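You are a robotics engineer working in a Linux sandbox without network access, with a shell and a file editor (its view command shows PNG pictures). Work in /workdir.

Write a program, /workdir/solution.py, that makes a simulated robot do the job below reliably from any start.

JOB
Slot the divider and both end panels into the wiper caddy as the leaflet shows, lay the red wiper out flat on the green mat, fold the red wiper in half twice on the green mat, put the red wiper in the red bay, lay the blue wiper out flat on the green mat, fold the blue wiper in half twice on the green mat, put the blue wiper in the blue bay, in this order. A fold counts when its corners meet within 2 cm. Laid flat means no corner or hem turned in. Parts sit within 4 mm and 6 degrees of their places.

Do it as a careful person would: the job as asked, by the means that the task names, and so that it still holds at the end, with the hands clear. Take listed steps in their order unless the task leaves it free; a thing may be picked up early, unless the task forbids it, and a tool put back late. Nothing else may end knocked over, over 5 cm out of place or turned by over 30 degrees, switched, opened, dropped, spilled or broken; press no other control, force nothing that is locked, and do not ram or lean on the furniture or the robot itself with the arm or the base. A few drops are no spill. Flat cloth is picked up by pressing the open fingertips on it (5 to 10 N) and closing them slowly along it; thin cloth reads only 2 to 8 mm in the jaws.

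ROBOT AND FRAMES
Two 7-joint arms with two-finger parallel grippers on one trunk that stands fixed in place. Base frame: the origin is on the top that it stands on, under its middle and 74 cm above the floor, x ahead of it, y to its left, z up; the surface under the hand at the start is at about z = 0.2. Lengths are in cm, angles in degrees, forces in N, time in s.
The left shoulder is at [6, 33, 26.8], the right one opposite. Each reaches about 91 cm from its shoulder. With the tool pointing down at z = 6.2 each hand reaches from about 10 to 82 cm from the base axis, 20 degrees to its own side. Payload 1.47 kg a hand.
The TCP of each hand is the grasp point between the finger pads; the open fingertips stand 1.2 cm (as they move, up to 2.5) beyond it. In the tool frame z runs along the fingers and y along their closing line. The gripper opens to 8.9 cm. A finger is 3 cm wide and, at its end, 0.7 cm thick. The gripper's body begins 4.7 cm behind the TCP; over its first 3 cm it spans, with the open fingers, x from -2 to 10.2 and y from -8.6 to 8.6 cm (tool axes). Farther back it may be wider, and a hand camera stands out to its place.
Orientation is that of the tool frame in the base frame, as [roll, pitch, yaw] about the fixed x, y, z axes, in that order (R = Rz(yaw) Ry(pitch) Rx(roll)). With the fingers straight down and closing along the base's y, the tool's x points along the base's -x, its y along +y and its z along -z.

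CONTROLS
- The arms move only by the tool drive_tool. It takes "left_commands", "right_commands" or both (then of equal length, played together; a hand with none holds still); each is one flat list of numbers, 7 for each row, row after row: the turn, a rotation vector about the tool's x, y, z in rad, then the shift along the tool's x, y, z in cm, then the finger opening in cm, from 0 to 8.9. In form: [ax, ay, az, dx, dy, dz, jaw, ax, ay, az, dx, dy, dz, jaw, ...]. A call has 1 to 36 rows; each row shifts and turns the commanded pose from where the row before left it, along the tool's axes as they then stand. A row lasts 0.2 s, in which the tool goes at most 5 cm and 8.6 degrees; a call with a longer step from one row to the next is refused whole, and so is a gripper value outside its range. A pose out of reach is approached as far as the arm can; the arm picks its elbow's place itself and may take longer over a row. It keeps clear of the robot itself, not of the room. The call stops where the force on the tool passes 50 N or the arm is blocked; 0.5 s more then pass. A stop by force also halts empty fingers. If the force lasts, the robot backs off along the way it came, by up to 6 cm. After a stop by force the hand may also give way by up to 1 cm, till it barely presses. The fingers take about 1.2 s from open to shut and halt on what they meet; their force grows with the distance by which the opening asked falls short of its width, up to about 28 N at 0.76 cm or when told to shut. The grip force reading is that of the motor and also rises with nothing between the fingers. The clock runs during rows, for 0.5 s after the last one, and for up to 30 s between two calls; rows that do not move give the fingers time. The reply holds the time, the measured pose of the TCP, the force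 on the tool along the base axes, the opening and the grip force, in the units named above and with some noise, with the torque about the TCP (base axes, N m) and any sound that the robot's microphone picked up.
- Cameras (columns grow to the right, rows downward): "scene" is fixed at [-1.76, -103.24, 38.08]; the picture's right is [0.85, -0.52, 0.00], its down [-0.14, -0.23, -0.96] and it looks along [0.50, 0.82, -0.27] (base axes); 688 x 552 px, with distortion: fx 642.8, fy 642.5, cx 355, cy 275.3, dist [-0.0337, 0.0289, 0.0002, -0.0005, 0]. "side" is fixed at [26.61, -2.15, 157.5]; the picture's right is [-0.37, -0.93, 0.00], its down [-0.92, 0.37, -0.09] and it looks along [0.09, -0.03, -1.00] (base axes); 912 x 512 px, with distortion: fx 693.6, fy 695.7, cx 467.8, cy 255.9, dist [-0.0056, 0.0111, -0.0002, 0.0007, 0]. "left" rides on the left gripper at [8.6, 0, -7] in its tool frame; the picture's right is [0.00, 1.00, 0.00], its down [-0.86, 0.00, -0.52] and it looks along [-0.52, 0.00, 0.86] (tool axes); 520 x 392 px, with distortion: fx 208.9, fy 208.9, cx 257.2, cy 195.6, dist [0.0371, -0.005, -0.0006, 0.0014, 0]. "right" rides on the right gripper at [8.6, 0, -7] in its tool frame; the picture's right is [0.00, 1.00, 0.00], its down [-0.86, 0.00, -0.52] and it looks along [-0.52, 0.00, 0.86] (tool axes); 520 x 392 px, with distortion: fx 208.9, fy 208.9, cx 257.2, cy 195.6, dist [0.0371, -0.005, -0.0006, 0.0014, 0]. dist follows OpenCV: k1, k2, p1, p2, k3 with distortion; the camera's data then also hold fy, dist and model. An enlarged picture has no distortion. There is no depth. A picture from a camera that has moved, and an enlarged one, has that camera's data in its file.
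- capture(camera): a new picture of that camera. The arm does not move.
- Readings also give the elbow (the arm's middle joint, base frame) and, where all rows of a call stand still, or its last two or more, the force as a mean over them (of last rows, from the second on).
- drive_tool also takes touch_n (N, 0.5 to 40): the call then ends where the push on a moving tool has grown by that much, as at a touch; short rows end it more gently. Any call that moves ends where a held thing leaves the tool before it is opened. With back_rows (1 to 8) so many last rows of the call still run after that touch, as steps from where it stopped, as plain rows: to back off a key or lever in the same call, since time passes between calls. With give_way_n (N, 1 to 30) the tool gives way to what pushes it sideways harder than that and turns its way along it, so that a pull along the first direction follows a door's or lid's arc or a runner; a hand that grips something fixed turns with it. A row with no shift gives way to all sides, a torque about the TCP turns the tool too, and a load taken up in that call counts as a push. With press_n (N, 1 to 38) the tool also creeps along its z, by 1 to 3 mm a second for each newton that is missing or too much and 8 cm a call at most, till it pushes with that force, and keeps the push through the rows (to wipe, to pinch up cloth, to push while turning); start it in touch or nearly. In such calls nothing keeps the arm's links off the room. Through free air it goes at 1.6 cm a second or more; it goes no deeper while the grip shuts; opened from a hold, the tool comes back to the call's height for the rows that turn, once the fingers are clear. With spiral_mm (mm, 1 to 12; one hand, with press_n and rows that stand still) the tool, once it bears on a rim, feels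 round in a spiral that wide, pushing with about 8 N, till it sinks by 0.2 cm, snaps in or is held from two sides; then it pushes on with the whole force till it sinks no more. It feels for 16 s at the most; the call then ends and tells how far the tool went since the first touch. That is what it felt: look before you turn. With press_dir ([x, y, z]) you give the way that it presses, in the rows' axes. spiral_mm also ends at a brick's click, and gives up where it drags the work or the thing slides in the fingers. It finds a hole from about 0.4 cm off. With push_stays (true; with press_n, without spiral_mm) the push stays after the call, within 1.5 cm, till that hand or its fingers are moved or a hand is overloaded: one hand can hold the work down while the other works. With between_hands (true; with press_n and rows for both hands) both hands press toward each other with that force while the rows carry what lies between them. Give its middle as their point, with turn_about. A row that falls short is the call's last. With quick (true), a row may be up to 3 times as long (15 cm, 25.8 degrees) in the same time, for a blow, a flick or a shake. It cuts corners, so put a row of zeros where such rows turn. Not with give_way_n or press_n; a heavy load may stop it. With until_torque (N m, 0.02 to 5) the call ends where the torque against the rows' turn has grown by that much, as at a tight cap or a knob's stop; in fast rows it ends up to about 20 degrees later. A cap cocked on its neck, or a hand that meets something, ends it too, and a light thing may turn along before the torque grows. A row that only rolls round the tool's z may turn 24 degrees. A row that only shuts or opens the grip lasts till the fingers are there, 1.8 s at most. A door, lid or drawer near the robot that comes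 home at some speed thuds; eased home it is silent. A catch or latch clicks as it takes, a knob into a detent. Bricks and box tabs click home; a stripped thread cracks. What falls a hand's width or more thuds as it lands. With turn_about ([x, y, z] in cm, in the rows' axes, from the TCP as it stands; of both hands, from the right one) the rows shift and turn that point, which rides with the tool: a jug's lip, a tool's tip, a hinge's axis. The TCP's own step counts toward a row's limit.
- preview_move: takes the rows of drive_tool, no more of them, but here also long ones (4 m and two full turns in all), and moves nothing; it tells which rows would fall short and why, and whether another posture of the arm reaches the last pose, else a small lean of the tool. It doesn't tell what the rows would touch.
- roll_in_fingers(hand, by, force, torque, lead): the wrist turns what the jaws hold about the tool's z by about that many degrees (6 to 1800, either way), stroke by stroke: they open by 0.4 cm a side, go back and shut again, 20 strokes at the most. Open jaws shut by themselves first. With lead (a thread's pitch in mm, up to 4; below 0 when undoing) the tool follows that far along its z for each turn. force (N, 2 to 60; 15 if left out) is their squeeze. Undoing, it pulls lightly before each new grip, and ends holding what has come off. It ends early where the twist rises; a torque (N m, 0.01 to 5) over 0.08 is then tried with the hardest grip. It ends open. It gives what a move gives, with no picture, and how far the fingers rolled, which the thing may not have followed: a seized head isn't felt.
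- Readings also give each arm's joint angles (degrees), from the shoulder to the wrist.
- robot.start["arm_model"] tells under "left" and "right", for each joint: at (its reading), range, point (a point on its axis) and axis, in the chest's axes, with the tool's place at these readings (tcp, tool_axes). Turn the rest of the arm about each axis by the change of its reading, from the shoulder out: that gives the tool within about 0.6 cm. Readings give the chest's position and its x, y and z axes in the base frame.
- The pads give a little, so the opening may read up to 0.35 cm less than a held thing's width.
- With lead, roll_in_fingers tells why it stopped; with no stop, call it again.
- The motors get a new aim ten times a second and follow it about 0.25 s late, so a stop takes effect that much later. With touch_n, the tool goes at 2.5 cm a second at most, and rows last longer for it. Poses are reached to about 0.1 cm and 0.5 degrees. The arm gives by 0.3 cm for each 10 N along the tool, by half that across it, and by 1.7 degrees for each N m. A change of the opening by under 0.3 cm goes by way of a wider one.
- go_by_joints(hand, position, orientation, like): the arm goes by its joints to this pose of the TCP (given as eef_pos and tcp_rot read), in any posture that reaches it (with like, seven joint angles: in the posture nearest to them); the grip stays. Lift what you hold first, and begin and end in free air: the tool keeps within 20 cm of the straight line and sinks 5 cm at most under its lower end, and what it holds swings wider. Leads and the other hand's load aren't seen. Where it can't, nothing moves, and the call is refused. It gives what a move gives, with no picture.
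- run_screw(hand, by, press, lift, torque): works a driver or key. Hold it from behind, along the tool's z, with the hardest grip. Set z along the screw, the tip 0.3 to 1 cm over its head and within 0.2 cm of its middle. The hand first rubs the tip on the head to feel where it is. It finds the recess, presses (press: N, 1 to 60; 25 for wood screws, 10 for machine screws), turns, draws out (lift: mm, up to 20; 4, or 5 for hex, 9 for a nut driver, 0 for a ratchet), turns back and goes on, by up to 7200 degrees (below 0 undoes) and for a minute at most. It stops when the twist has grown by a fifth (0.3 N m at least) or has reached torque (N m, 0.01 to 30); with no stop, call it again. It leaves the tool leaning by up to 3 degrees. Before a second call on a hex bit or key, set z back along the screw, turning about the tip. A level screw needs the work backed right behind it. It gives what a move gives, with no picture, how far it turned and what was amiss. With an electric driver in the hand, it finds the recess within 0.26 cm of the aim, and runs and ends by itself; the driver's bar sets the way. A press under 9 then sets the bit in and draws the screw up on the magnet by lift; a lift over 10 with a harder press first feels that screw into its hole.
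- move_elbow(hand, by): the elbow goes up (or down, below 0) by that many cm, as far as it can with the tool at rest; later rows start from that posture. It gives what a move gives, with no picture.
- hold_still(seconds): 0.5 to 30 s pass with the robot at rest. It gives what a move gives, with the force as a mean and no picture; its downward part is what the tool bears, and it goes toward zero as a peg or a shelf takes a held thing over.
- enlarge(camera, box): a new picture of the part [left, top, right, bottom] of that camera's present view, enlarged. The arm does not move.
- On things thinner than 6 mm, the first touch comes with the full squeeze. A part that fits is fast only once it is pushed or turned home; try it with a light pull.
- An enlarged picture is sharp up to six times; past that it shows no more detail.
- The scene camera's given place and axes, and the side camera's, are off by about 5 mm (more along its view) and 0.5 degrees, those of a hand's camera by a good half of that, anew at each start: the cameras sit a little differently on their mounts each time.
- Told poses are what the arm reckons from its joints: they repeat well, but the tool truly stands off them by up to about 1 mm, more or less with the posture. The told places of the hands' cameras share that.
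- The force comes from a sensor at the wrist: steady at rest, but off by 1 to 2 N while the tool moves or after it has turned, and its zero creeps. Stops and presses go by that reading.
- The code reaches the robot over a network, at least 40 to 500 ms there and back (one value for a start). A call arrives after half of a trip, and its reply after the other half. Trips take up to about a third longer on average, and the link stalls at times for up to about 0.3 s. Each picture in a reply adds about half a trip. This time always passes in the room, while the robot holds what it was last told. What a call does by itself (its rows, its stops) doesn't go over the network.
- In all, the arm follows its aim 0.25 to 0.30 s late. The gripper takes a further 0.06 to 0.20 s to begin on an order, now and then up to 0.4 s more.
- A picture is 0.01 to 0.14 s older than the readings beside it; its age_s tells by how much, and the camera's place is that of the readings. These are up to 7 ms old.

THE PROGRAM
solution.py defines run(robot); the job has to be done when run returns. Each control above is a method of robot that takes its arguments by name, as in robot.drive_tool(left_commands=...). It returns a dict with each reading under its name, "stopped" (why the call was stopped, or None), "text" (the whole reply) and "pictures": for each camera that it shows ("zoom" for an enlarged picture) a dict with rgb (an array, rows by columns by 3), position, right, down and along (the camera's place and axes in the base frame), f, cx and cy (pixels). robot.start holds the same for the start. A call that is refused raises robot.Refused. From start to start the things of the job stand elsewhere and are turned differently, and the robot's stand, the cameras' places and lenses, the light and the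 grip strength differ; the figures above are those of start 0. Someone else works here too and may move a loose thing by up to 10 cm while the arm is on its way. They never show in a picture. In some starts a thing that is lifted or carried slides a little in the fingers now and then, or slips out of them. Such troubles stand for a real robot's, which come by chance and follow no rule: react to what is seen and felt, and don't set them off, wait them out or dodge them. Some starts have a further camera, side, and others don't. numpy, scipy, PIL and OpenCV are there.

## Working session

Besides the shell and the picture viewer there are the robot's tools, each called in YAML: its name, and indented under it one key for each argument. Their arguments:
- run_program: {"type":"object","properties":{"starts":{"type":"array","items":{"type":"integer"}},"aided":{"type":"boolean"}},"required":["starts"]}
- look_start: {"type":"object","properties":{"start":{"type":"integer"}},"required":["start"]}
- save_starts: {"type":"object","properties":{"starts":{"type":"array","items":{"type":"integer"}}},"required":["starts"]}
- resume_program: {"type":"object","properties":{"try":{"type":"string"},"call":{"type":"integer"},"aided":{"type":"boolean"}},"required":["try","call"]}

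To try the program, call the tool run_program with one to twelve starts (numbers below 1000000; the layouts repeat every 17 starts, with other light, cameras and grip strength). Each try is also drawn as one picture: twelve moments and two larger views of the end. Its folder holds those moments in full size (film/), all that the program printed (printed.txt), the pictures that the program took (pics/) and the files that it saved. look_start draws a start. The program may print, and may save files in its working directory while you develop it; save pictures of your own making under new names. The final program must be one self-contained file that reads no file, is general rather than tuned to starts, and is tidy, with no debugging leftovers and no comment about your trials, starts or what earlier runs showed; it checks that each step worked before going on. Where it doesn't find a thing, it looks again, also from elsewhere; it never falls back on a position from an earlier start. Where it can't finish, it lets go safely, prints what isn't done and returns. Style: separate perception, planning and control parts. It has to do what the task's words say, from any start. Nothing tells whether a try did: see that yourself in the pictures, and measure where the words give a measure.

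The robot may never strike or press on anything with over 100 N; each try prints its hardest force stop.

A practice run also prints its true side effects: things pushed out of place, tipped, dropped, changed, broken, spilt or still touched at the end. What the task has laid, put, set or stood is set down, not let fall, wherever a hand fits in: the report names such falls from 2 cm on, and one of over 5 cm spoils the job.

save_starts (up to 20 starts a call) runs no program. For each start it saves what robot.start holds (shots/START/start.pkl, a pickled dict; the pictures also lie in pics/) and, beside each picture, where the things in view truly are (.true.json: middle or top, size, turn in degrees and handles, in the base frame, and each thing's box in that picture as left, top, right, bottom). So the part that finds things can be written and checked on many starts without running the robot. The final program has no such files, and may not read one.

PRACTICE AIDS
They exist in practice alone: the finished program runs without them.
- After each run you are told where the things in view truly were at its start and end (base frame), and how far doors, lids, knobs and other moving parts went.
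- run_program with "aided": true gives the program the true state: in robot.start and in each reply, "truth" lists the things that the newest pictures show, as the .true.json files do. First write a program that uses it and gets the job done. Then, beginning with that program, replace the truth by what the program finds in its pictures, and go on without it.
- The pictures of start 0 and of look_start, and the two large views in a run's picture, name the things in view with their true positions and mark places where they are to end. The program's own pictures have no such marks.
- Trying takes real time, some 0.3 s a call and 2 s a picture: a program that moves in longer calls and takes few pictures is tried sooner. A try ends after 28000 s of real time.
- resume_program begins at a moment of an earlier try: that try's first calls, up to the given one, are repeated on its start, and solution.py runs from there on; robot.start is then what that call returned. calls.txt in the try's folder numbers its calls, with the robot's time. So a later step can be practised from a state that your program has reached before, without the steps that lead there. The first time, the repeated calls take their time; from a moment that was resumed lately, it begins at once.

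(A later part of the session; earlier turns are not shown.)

run_program:
  starts: [0,3,4,5,8,10,11,12,13,14,15,16]
  aided: true

```text
start 0: the program ran to its end; ended at 564 s after 291 calls; force stops 1, the hardest at 50 N; side effects: none; picture: runs/032_start0/film.png
truly, at the start (base frame, cm): caddy end panel middle [24.2, -4.3, 4.5], turned -141.0 degrees; caddy divider middle [24.1, -22.2, 2.7], turned 8.0 degrees; caddy end panel middle [41.3, -18.9, 4.5], turned -111.0 degrees; red wiper middle [25.8, 26.7, 1.8], its own corners [[33.6, 17.7, 0.1], [29.2, 27.1, 0.1], [24.3, 36.8, 0.1], [23.5, 18.6, 0.6]], 24% lying open; green mat top [47.3, -19.0, 0.2], turned 90.0 degrees; red bay top [32.6, -41.0, 0.6], turned 90.0 degrees; blue wiper middle [53.6, 26.9, 1.7], its own corners [[60.3, 21.1, 0.1], [55.9, 27.6, 0.1], [44.2, 37.1, 0.1], [54.5, 22.0, 2.5]], 24% lying open; blue bay top [50.4, -41.0, 0.6], turned 90.0 degrees; wiper caddy leaflet middle [61.0, -8.4, 13.5], turned -91.0 degrees; wiper caddy middle [41.5, -41.0, 3.0], turned -90.0 degrees
truly, at the end (base frame, cm): caddy end panel middle [38.3, -8.3, 1.0], turned -160.0 degrees; caddy divider middle [51.9, -60.4, 3.1], turned 5.0 degrees; caddy end panel middle [43.1, -63.7, 1.2], turned -91.0 degrees; red wiper middle [28.8, 0.0, 0.9], its own corners [[18.2, -13.5, 0.2], [16.6, 10.0, 0.3], [41.2, 13.6, 0.6], [42.1, -11.0, 0.5]], 81% lying open; green mat top [47.3, -19.0, 0.2], turned 90.0 degrees; red bay top [32.6, -41.0, 0.6], turned 90.0 degrees; blue wiper middle [53.6, 26.9, 1.7], its own corners [[60.3, 21.1, 0.1], [55.9, 27.6, 0.1], [44.2, 37.1, 0.1], [54.5, 22.0, 2.5]], 24% lying open; blue bay top [50.4, -41.0, 0.6], turned 90.0 degrees; red hose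 plug middle [32.2, -58.6, 0.8], turned 0.0 degrees; red hose plug middle [24.2, -58.6, 0.8], turned 0.0 degrees; blue hose plug middle [28.3, -64.2, 0.8], turned 0.0 degrees; blue hose plug middle [39.7, -64.5, 0.8], turned -1.0 degrees; wiper caddy middle [41.5, -41.0, 3.0], turned -90.0 degrees; yellow hose plug middle [42.1, -70.6, 0.8], turned 2.0 degrees

start 3: the program ran to its end; ended at 547 s after 300 calls; force stops 0; side effects: hose yellow4 a was pushed out of place; picture: runs/032_start3/film.png
truly, at the start (base frame, cm): caddy end panel middle [14.8, -17.3, 4.3], turned -69.0 degrees; caddy divider middle [32.6, -12.7, 2.7], turned -108.0 degrees; caddy end panel middle [46.4, -9.1, 4.5], turned -79.0 degrees; red wiper middle [24.8, 32.2, 1.8], its own corners [[31.3, 23.4, 0.1], [29.3, 35.7, 0.1], [24.4, 39.7, 0.5], [21.5, 26.3, 0.1]], 22% lying open; green mat top [47.3, -14.0, 0.2], turned 90.0 degrees; red bay top [32.6, -36.0, 0.6], turned 90.0 degrees; blue wiper middle [49.8, 26.6, 2.3], its own corners [[55.6, 20.0, 0.1], [50.6, 27.8, 0.1], [39.9, 36.8, 0.4], [52.4, 22.9, 4.0]], 19% lying open; blue bay top [50.4, -36.0, 0.6], turned 90.0 degrees; wiper caddy leaflet middle [63.1, -2.0, 13.5], turned -89.0 degrees; wiper caddy middle [41.5, -36.0, 3.0], turned -90.0 degrees
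truly, at the end (base frame, cm): caddy end panel middle [36.6, -55.9, 4.0], turned -90.0 degrees; caddy divider middle [37.9, -57.3, 2.5], turned -90.0 degrees; caddy end panel middle [45.5, -56.0, 0.8], turned -105.0 degrees; red wiper middle [27.8, -10.9, 0.9], its own corners [[20.3, -15.7, 0.5], [22.2, -14.5, 0.3], [23.3, -19.1, 0.4], [22.1, -18.8, 0.3]], 29% lying open; green mat top [47.3, -14.0, 0.2], turned 90.0 degrees; red bay top [32.6, -36.0, 0.6], turned 90.0 degrees; blue wiper middle [49.8, 26.6, 2.3], its own corners [[55.6, 20.0, 0.1], [50.6, 27.8, 0.1], [39.9, 36.8, 0.4], [52.4, 22.9, 4.0]], 19% lying open; blue bay top [50.4, -36.0, 0.6], turned 90.0 degrees; red hose plug middle [32.2, -53.5, 0.8], turned 0.0 degrees; blue hose plug middle [28.2, -59.1, 0.8], turned 0.0 degrees; blue hose plug middle [39.5, -58.7, 1.0], turned -19.0 degrees; red hose plug middle [24.2, -53.6, 0.8], turned 0.0 degrees; wiper caddy middle [41.5, -36.0, 3.0], turned -90.0 degrees; yellow hose plug middle [47.6, -68.5, 0.8], turned -17.0 degrees

start 4: the program ran to its end; ended at 523 s after 263 calls; force stops 2, the hardest at 73 N; side effects: none; picture: runs/032_start4/film.png
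truly, at the start (base frame, cm): caddy end panel middle [33.7, 2.2, 4.5], turned -95.0 degrees; caddy divider middle [26.9, -6.1, 2.7], turned -80.0 degrees; caddy end panel middle [41.9, -5.1, 4.5], turned -85.0 degrees; red wiper middle [25.4, 42.4, 2.4], its own corners [[29.9, 32.9, 0.1], [28.5, 42.2, 0.1], [25.5, 51.0, 0.1], [27.3, 38.0, 2.9]], 16% lying open; green mat top [42.3, -9.0, 0.2], turned 90.0 degrees; red bay top [27.6, -31.0, 0.6], turned 90.0 degrees; blue wiper middle [49.2, 39.0, 1.7], its own corners [[57.4, 37.2, 0.1], [50.4, 41.9, 0.1], [40.3, 47.1, 0.1], [49.8, 33.3, 3.4]], 21% lying open; blue bay top [45.4, -31.0, 0.6], turned 90.0 degrees; wiper caddy leaflet middle [56.9, 1.8, 13.5], turned -94.0 degrees; wiper caddy middle [36.5, -31.0, 3.0], turned -90.0 degrees
truly, at the end (base frame, cm): caddy end panel middle [33.0, -51.3, 1.4], turned -86.0 degrees; caddy divider middle [14.4, -4.4, 2.6], turned -93.0 degrees; caddy end panel middle [37.5, -51.0, 4.3], turned -85.0 degrees; red wiper middle [19.3, -0.1, 1.3], its own corners [[16.7, -12.8, 0.3], [15.8, -9.9, 4.9], [12.9, 12.4, 0.1], [31.9, -0.5, 0.6]], 40% lying open; green mat top [42.3, -9.0, 0.2], turned 90.0 degrees; red bay top [27.6, -31.0, 0.6], turned 90.0 degrees; blue wiper middle [49.2, 39.0, 1.7], its own corners [[57.4, 37.2, 0.1], [50.4, 41.9, 0.1], [40.3, 47.1, 0.1], [49.8, 33.3, 3.4]], 21% lying open; blue bay top [45.4, -31.0, 0.6], turned 90.0 degrees; blue hose plug middle [31.2, -54.1, 0.8], turned 0.0 degrees; red hose plug middle [26.8, -48.6, 0.8], turned 179.0 degrees; yellow hose plug middle [35.3, -60.6, 0.8], turned 3.0 degrees; blue hose plug middle [23.2, -54.1, 0.8], turned 0.0 degrees; red hose plug middle [19.2, -48.6, 0.8], turned 0.0 degrees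; wiper caddy middle [36.5, -31.0, 3.0], turned -90.0 degrees

start 5: the program ran to its end; ended at 570 s after 278 calls; force stops 1, the hardest at 50 N; side effects: none; picture: runs/032_start5/film.png
truly, at the start (base frame, cm): caddy end panel middle [28.5, -9.9, 4.5], turned 96.0 degrees; caddy divider middle [46.7, -6.4, 2.7], turned 87.0 degrees; caddy end panel middle [38.1, -8.2, 4.5], turned -63.0 degrees; red wiper middle [25.2, 35.0, 2.0], its own corners [[29.1, 24.6, 0.5], [30.3, 35.7, 0.1], [27.5, 42.6, 0.1], [19.1, 31.7, 1.4]], 20% lying open; green mat top [47.3, -9.0, 0.2], turned 90.0 degrees; red bay top [32.6, -31.0, 0.6], turned 90.0 degrees; blue wiper middle [47.9, 37.7, 1.7], its own corners [[53.6, 32.9, 0.1], [49.3, 39.5, 0.1], [41.7, 49.3, 0.1], [40.0, 30.9, 0.1]], 27% lying open; blue bay top [50.4, -31.0, 0.6], turned 90.0 degrees; wiper caddy leaflet middle [62.7, 1.3, 13.5], turned -88.0 degrees; wiper caddy middle [41.5, -31.0, 3.0], turned -90.0 degrees
truly, at the end (base frame, cm): caddy end panel middle [40.8, -51.6, 1.2], turned 107.0 degrees; caddy divider middle [42.3, -51.3, 3.6], turned 89.0 degrees; caddy end panel middle [35.3, -50.3, 2.8], turned -78.0 degrees; red wiper middle [29.0, -2.0, 0.8], its own corners [[45.1, 6.9, 1.0], [36.5, -14.1, 1.2], [21.8, -11.1, 0.3], [21.3, 11.3, 2.0]], 77% lying open; green mat top [47.3, -9.0, 0.2], turned 90.0 degrees; red bay top [32.6, -31.0, 0.6], turned 90.0 degrees; blue wiper middle [47.9, 37.7, 1.7], its own corners [[53.6, 32.9, 0.1], [49.3, 39.5, 0.1], [41.7, 49.3, 0.1], [40.0, 30.9, 0.1]], 27% lying open; blue bay top [50.4, -31.0, 0.6], turned 90.0 degrees; blue hose plug middle [28.2, -54.1, 0.8], turned 0.0 degrees; red hose plug middle [29.5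, -48.7, 0.8], turned -167.0 degrees; blue hose plug middle [38.2, -54.3, 0.8], turned 18.0 degrees; red hose plug middle [24.2, -48.6, 0.8], turned 0.0 degrees; yellow hose plug middle [41.8, -60.6, 0.8], turned 0.0 degrees; wiper caddy middle [41.5, -31.0, 3.0], turned -90.0 degrees

start 8: the program ran to its end; ended at 488 s after 243 calls; force stops 1, the hardest at 83 N; side effects: hose yellow4 a was pushed out of place; hose blue3 a was pushed out of place; picture: runs/032_start8/film.png
truly, at the start (base frame, cm): caddy end panel middle [21.2, -15.0, 4.5], turned -45.0 degrees; caddy divider middle [33.1, -12.2, 2.7], turned -91.0 degrees; caddy end panel middle [44.5, -19.1, 4.5], turned 36.0 degrees; red wiper middle [27.4, 30.5, 2.1], its own corners [[31.1, 19.9, 0.1], [30.4, 31.7, 0.1], [27.9, 40.6, 0.1], [29.9, 25.3, 3.2]], 17% lying open; green mat top [47.3, -14.0, 0.2], turned 90.0 degrees; red bay top [32.6, -36.0, 0.6], turned 90.0 degrees; blue wiper middle [46.1, 36.5, 1.5], its own corners [[53.8, 29.2, 0.1], [49.5, 35.9, 0.1], [39.8, 46.4, 0.1], [49.5, 45.0, 0.1]], 28% lying open; blue bay top [50.4, -36.0, 0.6], turned 90.0 degrees; wiper caddy leaflet middle [63.4, -3.0, 13.5], turned -90.0 degrees; wiper caddy middle [41.5, -36.0, 3.0], turned -90.0 degrees
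truly, at the end (base frame, cm): caddy end panel middle [32.2, -56.5, 6.2], turned -41.0 degrees; caddy divider middle [45.8, -22.7, 4.6], turned -99.0 degrees; caddy end panel middle [40.4, -63.2, 1.0], turned 50.0 degrees; red wiper middle [41.5, -2.0, 1.3], its own corners [[44.6, -14.4, 0.3], [33.0, -4.1, 1.5], [41.8, 13.4, 0.3], [38.0, 6.3, 0.3]], 34% lying open; green mat top [47.3, -14.0, 0.2], turned 90.0 degrees; red bay top [32.6, -36.0, 0.6], turned 90.0 degrees; blue wiper middle [46.1, 36.5, 1.5], its own corners [[53.8, 29.2, 0.1], [49.5, 35.9, 0.1], [39.8, 46.4, 0.1], [49.5, 45.0, 0.1]], 28% lying open; blue bay top [50.4, -36.0, 0.6], turned 90.0 degrees; red hose plug middle [32.2, -53.6, 0.8], turned 0.0 degrees; blue hose plug middle [27.3, -58.8, 0.8], turned 165.0 degrees; red hose plug middle [24.2, -53.6, 0.8], turned 0.0 degrees; wiper caddy middle [41.5, -36.0, 3.0], turned -90.0 degrees; yellow hose plug middle [46.0, -81.3, 0.8], turned -86.0 degrees

start 10: the program ran to its end; ended at 567 s after 294 calls; force stops 1, the hardest at 50 N; side effects: none; picture: runs/032_start10/film.png
truly, at the start (base frame, cm): caddy end panel middle [26.8, -19.4, 4.5], turned -109.0 degrees; caddy divider middle [36.5, -18.0, 2.7], turned 92.0 degrees; caddy end panel middle [45.8, -22.2, 4.5], turned 66.0 degrees; red wiper middle [24.8, 23.6, 1.9], its own corners [[32.4, 15.6, 0.1], [27.7, 26.2, 0.1], [20.4, 32.9, 0.1], [26.6, 17.5, 0.2]], 21% lying open; green mat top [47.3, -24.0, 0.2], turned 90.0 degrees; red bay top [32.6, -46.0, 0.6], turned 90.0 degrees; blue wiper middle [51.5, 23.1, 1.4], its own corners [[58.7, 16.3, 0.1], [54.4, 22.8, 0.1], [45.7, 35.2, 0.1], [47.5, 17.0, 0.7]], 29% lying open; blue bay top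 [50.4, -46.0, 0.6], turned 90.0 degrees; wiper caddy leaflet middle [63.4, -13.0, 13.5], turned -90.0 degrees; wiper caddy middle [41.5, -46.0, 3.0], turned -90.0 degrees
truly, at the end (base frame, cm): caddy end panel middle [37.3, -67.6, 2.9], turned -102.0 degrees; caddy divider middle [43.2, -66.3, 3.5], turned 86.0 degrees; caddy end panel middle [42.0, -69.6, 1.3], turned 87.0 degrees; red wiper middle [29.3, -7.1, 0.6], its own corners [[20.9, -20.2, 0.8], [22.9, 5.8, 2.1], [23.5, 6.4, 0.7], [26.7, -20.9, 0.7]], 51% lying open; green mat top [47.3, -24.0, 0.2], turned 90.0 degrees; red bay top [32.6, -46.0, 0.6], turned 90.0 degrees; blue wiper middle [51.5, 23.1, 1.4], its own corners [[58.7, 16.3, 0.1], [54.4, 22.8, 0.1], [45.7, 35.2, 0.1], [47.5, 17.0, 0.7]], 29% lying open; blue bay top [50.4, -46.0, 0.6], turned 90.0 degrees; red hose plug middle [32.2, -63.6, 0.8], turned 0.0 degrees; wiper caddy middle [41.5, -46.0, 3.0], turned -90.0 degrees; red hose plug middle [24.2, -63.6, 0.8], turned 0.0 degrees; blue hose plug middle [28.2, -69.1, 0.8], turned -1.0 degrees; yellow hose plug middle [41.0, -75.6, 0.8], turned 1.0 degrees

start 11: the program ran to its end; ended at 582 s after 327 calls; force stops 1, the hardest at 50 N; side effects: hose red2 a was pushed out of place; picture: runs/032_start11/film.png
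truly, at the start (base frame, cm): caddy end panel middle [20.3, -15.9, 4.4], turned 120.0 degrees; caddy divider middle [32.2, -20.9, 2.7], turned -77.0 degrees; caddy end panel middle [40.6, -15.9, 4.5], turned 100.0 degrees; red wiper middle [23.0, 23.9, 1.7], its own corners [[29.7, 15.2, 0.1], [29.2, 25.6, 0.1], [21.9, 32.5, 0.1], [24.1, 16.0, 0.1]], 24% lying open; green mat top [47.3, -24.0, 0.2], turned 90.0 degrees; red bay top [32.6, -46.0, 0.6], turned 90.0 degrees; blue wiper middle [54.8, 27.0, 1.7], its own corners [[63.1, 22.2, 0.1], [55.3, 26.7, 0.1], [46.2, 36.8, 0.1], [56.9, 24.2, 4.2]], 21% lying open; blue bay top [50.4, -46.0, 0.6], turned 90.0 degrees; wiper caddy leaflet middle [63.1, -12.5, 13.5], turned -91.0 degrees; wiper caddy middle [41.5, -46.0, 3.0], turned -90.0 degrees
truly, at the end (base frame, cm): caddy end panel middle [42.5, -65.7, 5.0], turned 120.0 degrees; caddy divider middle [32.5, -66.0, 2.5], turned -74.0 degrees; caddy end panel middle [40.1, -66.0, 1.0], turned 109.0 degrees; red wiper middle [46.9, -6.3, 0.7], its own corners [[48.1, 9.0, 1.0], [42.9, -16.8, 1.7], [39.7, -21.8, 0.8], [35.6, 5.0, 0.8]], 60% lying open; green mat top [47.3, -24.0, 0.2], turned 90.0 degrees; red bay top [32.6, -46.0, 0.6], turned 90.0 degrees; blue wiper middle [54.8, 27.0, 1.7], its own corners [[63.1, 22.2, 0.1], [55.3, 26.7, 0.1], [46.2, 36.8, 0.1], [56.9, 24.2, 4.2]], 21% lying open; blue bay top [50.4, -46.0, 0.6], turned 90.0 degrees; wiper caddy middle [41.5, -46.0, 3.0], turned -90.0 degrees; red hose plug middle [25.8, -63.8, 0.8], turned 179.0 degrees; red hose plug middle [24.2, -63.6, 0.8], turned 1.0 degrees; blue hose plug middle [28.2, -69.1, 0.8], turned 0.0 degrees; yellow hose plug middle [41.3, -76.3, 0.8], turned 6.0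 degrees

start 12: the program ran to its end; ended at 507 s after 257 calls; force stops 1, the hardest at 54 N; side effects: none; picture: runs/032_start12/film.png
truly, at the start (base frame, cm): caddy end panel middle [30.2, 3.1, 4.5], turned 78.0 degrees; caddy divider middle [10.2, -6.7, 2.5], turned 75.0 degrees; caddy end panel middle [42.8, 2.0, 4.5], turned -108.0 degrees; red wiper middle [27.8, 40.0, 2.0], its own corners [[32.9, 30.8, 0.1], [32.4, 41.0, 0.1], [27.8, 48.3, 0.1], [28.5, 31.5, 1.0]], 19% lying open; green mat top [47.3, -4.0, 0.2], turned 90.0 degrees; red bay top [32.6, -26.0, 0.6], turned 90.0 degrees; blue wiper middle [55.4, 47.7, 1.6], its own corners [[62.7, 41.0, 0.1], [55.3, 46.1, 0.1], [50.8, 57.8, 0.1], [58.5, 55.6, 0.1]], 26% lying open; blue bay top [50.4, -26.0, 0.6], turned 90.0 degrees; wiper caddy leaflet middle [62.8, 7.1, 13.5], turned -87.0 degrees; wiper caddy middle [41.5, -26.0, 3.0], turned -90.0 degrees
truly, at the end (base frame, cm): caddy end panel middle [44.6, -47.0, 4.5], turned 81.0 degrees; caddy divider middle [32.0, -45.8, 2.5], turned 78.0 degrees; caddy end panel middle [39.6, -48.6, 1.0], turned -99.0 degrees; red wiper middle [35.2, 5.0, 0.5], its own corners [[48.3, 18.6, 0.3], [22.5, 17.8, 0.3], [21.9, -8.5, 0.3], [47.1, -6.5, 1.3]], 94% lying open; green mat top [47.3, -4.0, 0.2], turned 90.0 degrees; red bay top [32.6, -26.0, 0.6], turned 90.0 degrees; blue wiper middle [55.4, 47.7, 1.6], its own corners [[62.7, 41.0, 0.1], [55.3, 46.1, 0.1], [50.8, 57.8, 0.1], [58.5, 55.6, 0.1]], 26% lying open; blue bay top [50.4, -26.0, 0.6], turned 90.0 degrees; blue hose plug middle [28.2, -49.1, 0.8], turned 0.0 degrees; blue hose plug middle [36.3, -49.2, 0.8], turned 3.0 degrees; red hose plug middle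 [28.2, -43.5, 0.8], turned -1.0 degrees; yellow hose plug middle [43.9, -56.5, 0.8], turned 176.0 degrees; red hose plug middle [24.2, -43.6, 0.8], turned 0.0 degrees; wiper caddy middle [41.5, -26.0, 3.0], turned -90.0 degrees

start 13: the program ran to its end; ended at 583 s after 328 calls; force stops 1, the hardest at 50 N; side effects: none; picture: runs/032_start13/film.png
truly, at the start (base frame, cm): caddy end panel middle [15.7, -15.3, 4.3], turned -69.0 degrees; caddy divider middle [30.0, -14.8, 2.7], turned -59.0 degrees; caddy end panel middle [43.6, -18.2, 4.5], turned -58.0 degrees; red wiper middle [23.5, 27.7, 1.9], its own corners [[31.8, 20.2, 0.1], [28.6, 28.7, 0.1], [21.9, 35.6, 0.2], [25.2, 19.2, 0.4]], 21% lying open; green mat top [47.3, -19.0, 0.2], turned 90.0 degrees; red bay top [32.6, -41.0, 0.6], turned 90.0 degrees; blue wiper middle [51.0, 30.5, 1.6], its own corners [[53.9, 23.8, 0.1], [52.4, 30.8, 0.1], [49.4, 43.8, 0.1], [48.9, 27.7, 5.7]], 22% lying open; blue bay top [50.4, -41.0, 0.6], turned 90.0 degrees; wiper caddy middle [41.5, -41.0, 3.0], turned -90.0 degrees; wiper caddy leaflet middle [62.8, -8.8, 13.5], turned -89.0 degrees; red hose plug middle [32.2, -58.6, 0.8], turned 0.0 degrees
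truly, at the end (base frame, cm): caddy end panel middle [41.4, -60.7, 4.3], turned -70.0 degrees; caddy divider middle [29.7, -63.0, 2.4], turned -56.0 degrees; caddy end panel middle [24.4, -67.2, 1.0], turned -49.0 degrees; red wiper middle [37.2, -0.4, 1.5], its own corners [[29.4, -2.6, 0.5], [37.5, -7.4, 1.7], [38.0, -6.4, 1.5], [38.8, -6.5, 1.5]], 28% lying open; green mat top [47.3, -19.0, 0.2], turned 90.0 degrees; red bay top [32.6, -41.0, 0.6], turned 90.0 degrees; blue wiper middle [51.0, 30.5, 1.6], its own corners [[53.9, 23.8, 0.1], [52.4, 30.8, 0.1], [49.4, 43.8, 0.1], [48.9, 27.7, 5.7]], 22% lying open; blue bay top [50.4, -41.0, 0.6], turned 90.0 degrees; red hose plug middle [33.8, -58.4, 0.8], turned 6.0 degrees; red hose plug middle [21.8, -59.3, 0.8], turned -150.0 degrees; blue hose plug middle [36.6, -64.1, 0.8], turned 0.0 degrees; blue hose plug middle [26.3, -64.5, 0.8], turned -152.0 degrees; wiper caddy middle [41.5, -41.0, 3.0], turned -90.0 degrees; yellow hose plug middle [40.2, -70.6, 0.8], turned 0.0 degrees

start 14: the program ran to its end; ended at 593 s after 329 calls; force stops 0; side effects: none; picture: runs/032_start14/film.png
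truly, at the start (base frame, cm): caddy end panel middle [20.4, -16.2, 4.4], turned 27.0 degrees; caddy divider middle [34.5, -25.3, 2.7], turned 81.0 degrees; caddy end panel middle [48.0, -15.7, 4.5], turned -100.0 degrees; red wiper middle [25.6, 23.3, 1.8], its own corners [[32.1, 13.6, 0.1], [29.0, 25.7, 0.1], [23.1, 33.1, 0.1], [23.0, 14.1, 1.4]], 23% lying open; green mat top [47.3, -24.0, 0.2], turned 90.0 degrees; red bay top [32.6, -46.0, 0.6], turned 90.0 degrees; blue wiper middle [56.1, 22.1, 1.6], its own corners [[63.5, 14.5, 0.2], [58.9, 21.6, 0.1], [49.2, 33.8, 0.1], [56.0, 18.0, 2.8]], 25% lying open; blue bay top [50.4, -46.0, 0.6], turned 90.0 degrees; wiper caddy middle [41.5, -46.0, 3.0], turned -90.0 degrees; wiper caddy leaflet middle [63.5, -12.3, 13.5], turned -91.0 degrees
truly, at the end (base frame, cm): caddy end panel middle [51.2, -65.3, 4.3], turned 30.0 degrees; caddy divider middle [43.2, -66.3, 2.9], turned 81.0 degrees; caddy end panel middle [38.2, -67.3, 1.6], turned -99.0 degrees; red wiper middle [28.7, 5.8, 0.8], its own corners [[25.3, 13.8, 2.1], [23.9, 13.7, 1.0], [24.4, 9.2, 0.5], [25.1, 8.9, 0.3]], 29% lying open; green mat top [47.3, -24.0, 0.2], turned 90.0 degrees; red bay top [32.6, -46.0, 0.6], turned 90.0 degrees; blue wiper middle [56.1, 22.1, 1.6], its own corners [[63.5, 14.5, 0.2], [58.9, 21.6, 0.1], [49.2, 33.8, 0.1], [56.0, 18.0, 2.8]], 25% lying open; blue bay top [50.4, -46.0, 0.6], turned 90.0 degrees; red hose plug middle [32.2, -63.6, 0.8], turned 0.0 degrees; wiper caddy middle [41.5, -46.0, 3.0], turned -90.0 degrees; red hose plug middle [24.2, -63.6, 0.8], turned 0.0 degrees; blue hose plug middle [28.2, -69.1, 0.8], turned 0.0 degrees

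start 15: the program ran to its end; ended at 525 s after 249 calls; force stops 1, the hardest at 54 N; side effects: hose yellow4 a was pushed out of place; picture: runs/032_start15/film.png
truly, at the start (base frame, cm): caddy end panel middle [21.7, -16.8, 4.5], turned -168.0 degrees; caddy divider middle [24.9, -3.0, 2.7], turned 51.0 degrees; caddy end panel middle [42.9, -10.2, 4.5], turned 36.0 degrees; red wiper middle [30.6, 40.6, 2.0], its own corners [[35.1, 30.8, 0.1], [32.9, 40.9, 0.1], [32.0, 49.7, 0.1], [28.4, 32.5, 0.6]], 20% lying open; green mat top [47.3, -9.0, 0.2], turned 90.0 degrees; red bay top [32.6, -31.0, 0.6], turned 90.0 degrees; blue wiper middle [50.4, 33.9, 1.8], its own corners [[58.5, 27.3, 0.1], [52.8, 33.8, 0.1], [40.0, 42.8, 0.1], [56.3, 40.3, 0.6]], 28% lying open; blue bay top [50.4, -31.0, 0.6], turned 90.0 degrees; wiper caddy leaflet middle [63.0, 3.0, 13.5], turned -90.0 degrees; wiper caddy middle [41.5, -31.0, 3.0], turned -90.0 degrees
truly, at the end (base frame, cm): caddy end panel middle [37.5, -3.8, 1.0], turned -157.0 degrees; caddy divider middle [33.7, -53.2, 2.5], turned 38.0 degrees; caddy end panel middle [38.4, -57.8, 1.1], turned 47.0 degrees; red wiper middle [37.2, 0.3, 1.0], its own corners [[51.1, 13.7, 0.3], [51.1, -12.7, 0.3], [23.3, -12.9, 0.6], [23.7, 13.1, 1.1]], 92% lying open; green mat top [47.3, -9.0, 0.2], turned 90.0 degrees; red bay top [32.6, -31.0, 0.6], turned 90.0 degrees; blue wiper middle [50.4, 33.9, 1.8], its own corners [[58.5, 27.3, 0.1], [52.8, 33.8, 0.1], [40.0, 42.8, 0.1], [56.3, 40.3, 0.6]], 28% lying open; blue bay top [50.4, -31.0, 0.6], turned 90.0 degrees; red hose plug middle [32.3, -48.7, 0.8], turned 0.0 degrees; blue hose plug middle [24.2, -53.5, 0.8], turned -18.0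 degrees; red hose plug middle [24.2, -48.6, 0.8], turned -2.0 degrees; yellow hose plug middle [45.6, -60.5, 0.8], turned 180.0 degrees; wiper caddy middle [41.5, -31.0, 3.0], turned -90.0 degrees

start 16: the program ran to its end; ended at 608 s after 307 calls; force stops 1, the hardest at 50 N; side effects: hose red2 a was pushed out of place; picture: runs/032_start16/film.png
truly, at the start (base frame, cm): caddy end panel middle [25.4, -15.9, 4.5], turned -90.0 degrees; caddy divider middle [38.7, -3.8, 2.7], turned -78.0 degrees; caddy end panel middle [40.1, -21.2, 4.5], turned -1.0 degrees; red wiper middle [28.6, 33.9, 2.2], its own corners [[34.9, 24.5, 0.1], [30.6, 37.2, 0.1], [25.6, 42.6, 0.1], [31.2, 30.5, 2.5]], 17% lying open; green mat top [47.3, -14.0, 0.2], turned 90.0 degrees; red bay top [32.6, -36.0, 0.6], turned 90.0 degrees; blue wiper middle [52.1, 36.6, 1.7], its own corners [[55.4, 28.7, 0.1], [54.0, 36.6, 0.1], [46.5, 48.7, 0.7], [59.0, 40.0, 3.0]], 26% lying open; blue bay top [50.4, -36.0, 0.6], turned 90.0 degrees; wiper caddy leaflet middle [63.4, -3.0, 13.5], turned -90.0 degrees; wiper caddy middle [41.5, -36.0, 3.0], turned -90.0 degrees
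truly, at the end (base frame, cm): caddy end panel middle [39.4, -56.1, 1.2], turned -81.0 degrees; caddy divider middle [32.7, -56.1, 2.5], turned -78.0 degrees; caddy end panel middle [44.6, -56.8, 1.8], turned 59.0 degrees; red wiper middle [36.9, 0.0, 0.4], its own corners [[50.4, -13.7, 0.3], [49.9, 13.8, 0.3], [22.7, 13.3, 0.6], [23.8, -13.8, 0.3]], 97% lying open; green mat top [47.3, -14.0, 0.2], turned 90.0 degrees; red bay top [32.6, -36.0, 0.6], turned 90.0 degrees; blue wiper middle [37.6, -7.8, 1.3], its own corners [[37.2, -21.1, 0.3], [37.3, -5.4, 0.4], [41.4, 9.2, 0.4], [34.6, -1.4, 0.8]], 34% lying open; blue bay top [50.4, -36.0, 0.6], turned 90.0 degrees; red hose plug middle [25.8, -53.7, 0.8], turned -180.0 degrees; blue hose plug middle [28.2, -59.1, 0.8], turned 0.0 degrees; red hose plug middle [24.2, -53.6, 0.8], turned 0.0 degrees; yellow hose plug middle [40.6, -65.6, 0.8], turned 1.0 degrees; wiper caddy middle [41.5, -36.0, 3.0], turned -90.0 degrees
```

```bash
cd /workdir; for s in 0 3 4 5 8 10 11 12 13 14 15 16; do echo == $s; grep -E "RES|FLIP|LIFT|margin" runs/032_start$s/log.txt | sed -E "s/ +/ /g; s/, /,/g; s/'//g; s/leans.*//" | cut -c1-190; done
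```

```text
== 0
== 3
 443.6 FLIP F1 o0.6 r3.8 l0 t0.8 dir 180 {right: (0,[45.1,-13.2]),left: (0,[45.2,11.3])} 
 457.6 LIFT [0.27,0.27] [[3.3,13.7,-1.8],[23.0,13.7,-5.2],[22.9,-13.9,-4.5],[3.1,-13.6,-1.6]]
 461.5 RES F1 o0.6 r3.8 l0 t0.8 down [[4.8,-13.7,0.6],[0.6,-13.9,0.7],[1.0,13.8,1.0],[4.7,13.6,0.6]] [GAPS [3.7, 4.2] top 2.2
 465.4 RES F1 o0.6 r3.8 l0 t0.8 free [[4.6,-13.6,1.2],[0.6,-13.9,0.7],[1.0,13.8,1.0],[4.5,13.3,2.1]] [GAPS [3.7, 4.0] top 2.1
 470.9 RES F1 o0.6 r3.8 l0 t0.8 wiped [[-3.5,-12.6,0.1],[0.6,-13.9,0.5],[0.9,13.9,0.6],[-1.9,13.4,0.1]] [GAPS [2.9, 4.3] top 1.8
 497.1 RES F1 final [0.4,0.9]
 502.9 FLIP F2 r3.6 m0 l0 p0 dir -88 {right: (12,[23.5,10.0]),left: (12,[32.9,10.3])} 
 520.5 LIFT [0.16,0.27] [[23.8,-8.1,-4.9],[24.4,-6.9,-5.4],[-0.8,-4.2,-2.3],[3.8,-6.1,0.2]]
 524.9 RES F2 r3.6 m0 l0 p0 down [[0.0,7.4,0.9],[-0.2,5.5,0.4],[3.2,3.2,4.1],[3.1,5.8,2.0]] GAPS [2.0,3.3,3.6,3.7,5.5,6.1] top 4.8
 528.8 RES F2 r3.6 m0 l0 p0 free [[-0.1,7.5,0.8],[-0.2,5.6,0.4],[2.2,4.1,0.9],[1.8,6.3,1.1]] GAPS [2.0,2.2,2.2,2.2,2.8,4.1] top 3.1
 534.1 RES F2 r3.6 m0 l0 p0 wiped [[-1.5,7.4,0.5],[-0.2,5.6,0.3],[-4.8,4.3,0.4],[-4.5,5.5,0.3]] GAPS [1.2,2.3,3.6,4.3,4.5,4.7] top 2.4
 542.5 RES F2 final GAPS [1.2,2.3,3.6,4.3,4.5,4.7]
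== 4
== 5
== 8
== 10
 482.9 FLIP F1 o0.6 r3.8 l0 t2.5 dir 182 {right: (0,[47.4,-19.4]),left: (0,[46.7,5.1])} 
 497.7 LIFT [0.24,0.27] [[2.9,13.5,-1.5],[3.5,-14.0,-1.8],[23.0,-14.2,-4.8],[23.3,13.5,-5.2]]
 501.4 RES F1 o0.6 r3.8 l0 t2.5 down [[4.4,-13.5,1.5],[4.0,14.0,1.3],[1.0,14.0,0.9],[0.7,-13.7,0.5]] [GAPS [3.0, 3.8] top 3.7
 505.2 RES F1 o0.6 r3.8 l0 t2.5 free [[3.3,-13.6,1.4],[3.9,13.8,0.9],[1.0,14.1,0.8],[0.6,-13.7,0.4]] [GAPS [2.9, 2.9] top 1.4
 510.8 RES F1 o0.6 r3.8 l0 t2.5 wiped [[-3.4,-13.1,0.9],[-2.6,12.5,1.9],[0.8,14.0,0.6],[0.6,-13.7,0.3]] [GAPS [4.0, 4.1] top 1.9
 561.7 RES F1 final [1.6,5.8]
 561.7 RES trouble first fold off
== 11
 455.4 RES trouble no flip in reach
 463.2 FLIP F1 o-0.5 r3.6 l22 t1.2 dir 181 {right: (0,[47.0,-18.4]),left: (0,[46.6,6.3])} 
 477.0 LIFT [0.28,0.32] [[3.8,-12.7,-0.3],[3.8,13.6,0.8],[22.9,15.0,-5.2],[23.8,-12.4,-4.9]]
 481.2 RES F1 o-0.5 r3.6 l22 t1.2 down [[3.3,12.9,1.8],[3.0,-13.4,2.7],[0.9,-14.3,0.5],[0.3,13.1,0.8]] [GAPS [3.2, 3.2] top 3.1
 485.4 RES F1 o-0.5 r3.6 l22 t1.2 free [[2.8,13.1,2.7],[3.9,-13.3,2.8],[0.9,-14.3,0.4],[0.3,13.1,0.8]] [GAPS [3.1, 4.0] top 3.2
 490.8 RES F1 o-0.5 r3.6 l22 t1.2 wiped [[-3.6,12.8,0.7],[-4.5,-11.9,1.1],[0.9,-14.3,0.3],[0.2,13.1,0.3]] [GAPS [3.7, 5.9] top 2.6
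 537.5 RES F1 final [0.9,5.8]
 537.5 RES trouble first fold off
== 12
== 13
 393.7 FLIP F1 o0.6 r3.0 l22 t1.2 dir 181 {right: (0,[45.6,-13.9]),left: (0,[45.2,10.2])} 
 405.2 RES trouble the pinch missed the cloth
 422.2 FLIP F1 o0.6 r3.8 l0 t0.8 dir 181 {right: (0,[44.7,-14.0]),left: (0,[44.5,10.1])} 
 435.5 LIFT [0.24,0.24] [[23.3,14.2,-5.2],[3.1,13.8,-1.6],[3.2,-13.6,-1.7],[23.1,-13.6,-4.6]]
 439.4 RES F1 o0.6 r3.8 l0 t0.8 down [[0.2,-14.1,0.6],[4.9,-13.9,0.5],[4.9,13.7,0.7],[0.5,13.7,1.3]] [GAPS [4.4, 4.7] top 2.1
 443.3 RES F1 o0.6 r3.8 l0 t0.8 free [[0.2,-14.1,0.5],[5.1,-13.6,1.8],[4.7,13.6,1.6],[0.5,13.7,1.3]] [GAPS [4.2, 5.1] top 1.8
 448.9 RES F1 o0.6 r3.8 l0 t0.8 wiped [[0.2,-14.1,0.3],[-1.9,-12.8,1.9],[-0.0,14.0,1.6],[0.2,13.9,0.3]] [GAPS [1.3, 2.9] top 2.2
 481.6 RES F1 final [1.2,1.7]
 489.9 FLIP F2 r3.6 m0 l0 p0 dir 270 {right: (12,[20.4,8.3]),left: (12,[30.4,8.2])} 
 505.9 LIFT [0.43,0.76] [[24.7,-3.8,-5.6],[24.1,-4.4,-4.0],[3.5,-4.3,0.5],[-2.0,-0.0,-5.6]]
 510.1 RES F2 r3.6 m0 l0 p0 down [[-0.2,3.7,0.3],[0.2,4.1,1.6],[3.7,4.4,2.0],[12.6,-2.7,1.6]] GAPS [1.4,3.5,4.3,11.4,14.2,14.4] top 3.0
 514.1 RES F2 r3.6 m0 l0 p0 free [[-0.2,3.7,0.3],[-0.0,3.8,0.6],[1.3,4.2,2.0],[12.7,-2.7,1.5]] GAPS [0.4,2.0,2.3,13.4,14.3,14.5] top 2.5
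 519.6 RES F2 r3.6 m0 l0 p0 wiped [[-0.2,3.7,0.3],[-0.0,3.8,0.6],[-1.2,4.7,1.2],[7.6,-3.6,1.2]] GAPS [0.4,1.6,1.7,10.6,10.7,12.1] top 2.9
 530.8 RES F2 final GAPS [0.4,1.6,1.7,10.6,10.7,12.1]
== 14
 460.3 FLIP F1 o0.6 r3.8 l22 t1.2 dir 180 {right: (0,[48.2,-16.9]),left: (0,[48.2,7.9])} 
 474.6 LIFT [0.24,0.24] [[23.5,14.2,-5.4],[4.0,13.9,-2.0],[3.6,-13.9,-1.8],[23.5,-13.4,-5.3]]
 478.6 RES F1 o0.6 r3.8 l22 t1.2 down [[0.2,-14.0,0.3],[4.5,-14.0,1.0],[4.7,13.9,0.9],[0.3,13.6,0.4]] [GAPS [4.4, 4.4] top 2.6
 482.9 RES F1 o0.6 r3.8 l22 t1.2 free [[0.2,-14.0,0.3],[4.6,-13.8,1.0],[4.3,13.5,1.2],[0.3,13.6,0.5]] [GAPS [4.1, 4.5] top 2.0
 490.0 RES F1 o0.6 r3.8 l22 t1.2 wiped [[0.2,-14.0,0.3],[-2.0,-13.6,2.2],[-2.3,13.3,1.5],[0.3,13.6,0.4]] [GAPS [2.8, 2.9] top 2.4
 538.5 RES F1 final [0.5,1.0]
 545.3 FLIP F2 r2.8 m0 l25 p1 dir 89 {left: (4,[23.7,-16.2]),right: (21,[33.4,-16.4])} 
 564.0 LIFT [0.48,0.32] [[-1.6,0.5,-5.5],[3.7,4.0,-0.4],[24.5,4.7,-4.5],[25.0,3.9,-5.4]]
 568.5 RES F2 r2.8 m0 l25 p1 down [[10.5,2.0,1.5],[2.3,-3.8,2.0],[0.6,-3.9,0.9],[0.3,-3.1,0.4]] GAPS [1.0,2.0,2.6,10.0,11.4,11.5] top 3.5
 573.7 RES F2 r2.8 m0 l25 p1 free [[9.4,1.3,2.9],[0.2,-3.5,2.0],[0.6,-3.8,0.5],[0.3,-3.1,0.3]] GAPS [0.8,1.6,1.7,10.4,10.4,10.5] top 3.7
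 579.8 RES F2 r2.8 m0 l25 p1 wiped [[-4.6,-2.6,2.1],[-4.6,-4.0,1.0],[-0.1,-3.8,0.5],[0.2,-3.1,0.3]] GAPS [0.8,1.8,4.6,5.0,5.0,5.2] top 2.9
 587.4 RES F2 final GAPS [0.8,1.8,4.6,5.0,5.0,5.2]
== 15
== 16
 496.7 RES trouble no flip in reach
 499.6 FLIP F1 o0.6 r3.0 l0 t2.5 dir 183 {right: (0,[48.4,-12.1]),left: (0,[47.1,12.8])} 
 512.5 RES trouble the pinch missed the cloth
 532.2 FLIP F1 o0.6 r3.8 l22 t1.2 dir 183 {right: (0,[47.5,-11.8]),left: (0,[46.3,12.9])} 
 544.9 RES trouble the pinch missed the cloth
```

```bash
cd /workdir && cat tools/seq.py; python tools/seq.py 032 3 5 10 11 12 13 14 16 | cut -c1-900
```

```text
import sys,re,glob
# seq.py prefix starts...: compact sequence of the cloth work
for st in sys.argv[2:]:
    L=open(f'/workdir/runs/{sys.argv[1]}_start{st}/log.txt').read().split('\n'); out=[]; on=False; pend=None; tr=None
    for i,l in enumerate(L):
        t=l[:6].strip()
        if 'VARIANT' in l: on=True; out.append(f"\n  [{t[:-2]} {' '.join(l.split()[2:])}]")
        if not on: continue
        if k:=re.search(r'see_wiper #(\d+) . cover ([\d.]+) fault ([\d.]+)',l): out.append(f"#{k[1]}:{k[2][1:4] if k[2][0]=='0' else '1.0'}"+(f"/f{k[3]}" if float(k[2])>.8 else '')); tr=None
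        elif k:=re.search(r'pair (\w) at .* off \[(.*?)\]',l): pend=f"{k[1]}({k[2].replace(', ',',')})"; out.append('?')
        elif 'hang turn' in l and pend: out[len(out)-1-out[::-1].index('?')]=pend; pend=None
        elif '> lay_from_tip' in l: out.append('K'); pend=None
        elif 'stroke True' in l: out.append('S')
        elif 'stroke False' in l: out.append('s?')
        elif k:=re.search(r'> (fold_once|fold_again|stow|unstow|flatten)',l): out.append({'fold_once':'F1','fold_again':'F2','stow':'STOW','unstow':'UNSTOW','flatten':f'\n    {t[:-2]}|'}[k[1]]); pend=None
        elif k:=re.search(r'stack(\d) spread ([\d.]+).*GAPS \[(.*)\]',l):
            g=k[3].split(', '); out.append(f"{k[2]}"+(f"<{g[1] if k[1]=='1' else g[5]}>" if 'stack' in L[i-1] else ''))
        elif k:=re.search(r'RESULT bay.*GAPS \[(.*?)\]',l): out.append(f"BAY<{k[1].split(', ')[5]}>")
        elif (k:=re.search(r'TROUBLE in \w+ (.*)',l)) and k[1]!=tr: tr=k[1]; out.append('!'+re.sub(r'the |stopped in row \d+ ','',k[1])[:26].replace(' ','_'))
        elif 'end; real' in l: out.append(f'END {t[:-2]}')
    print('==',st,' '.join(out))
== 3 
== 5 
== 10 
== 11 
== 12 
== 13 
== 14 
== 16 
```

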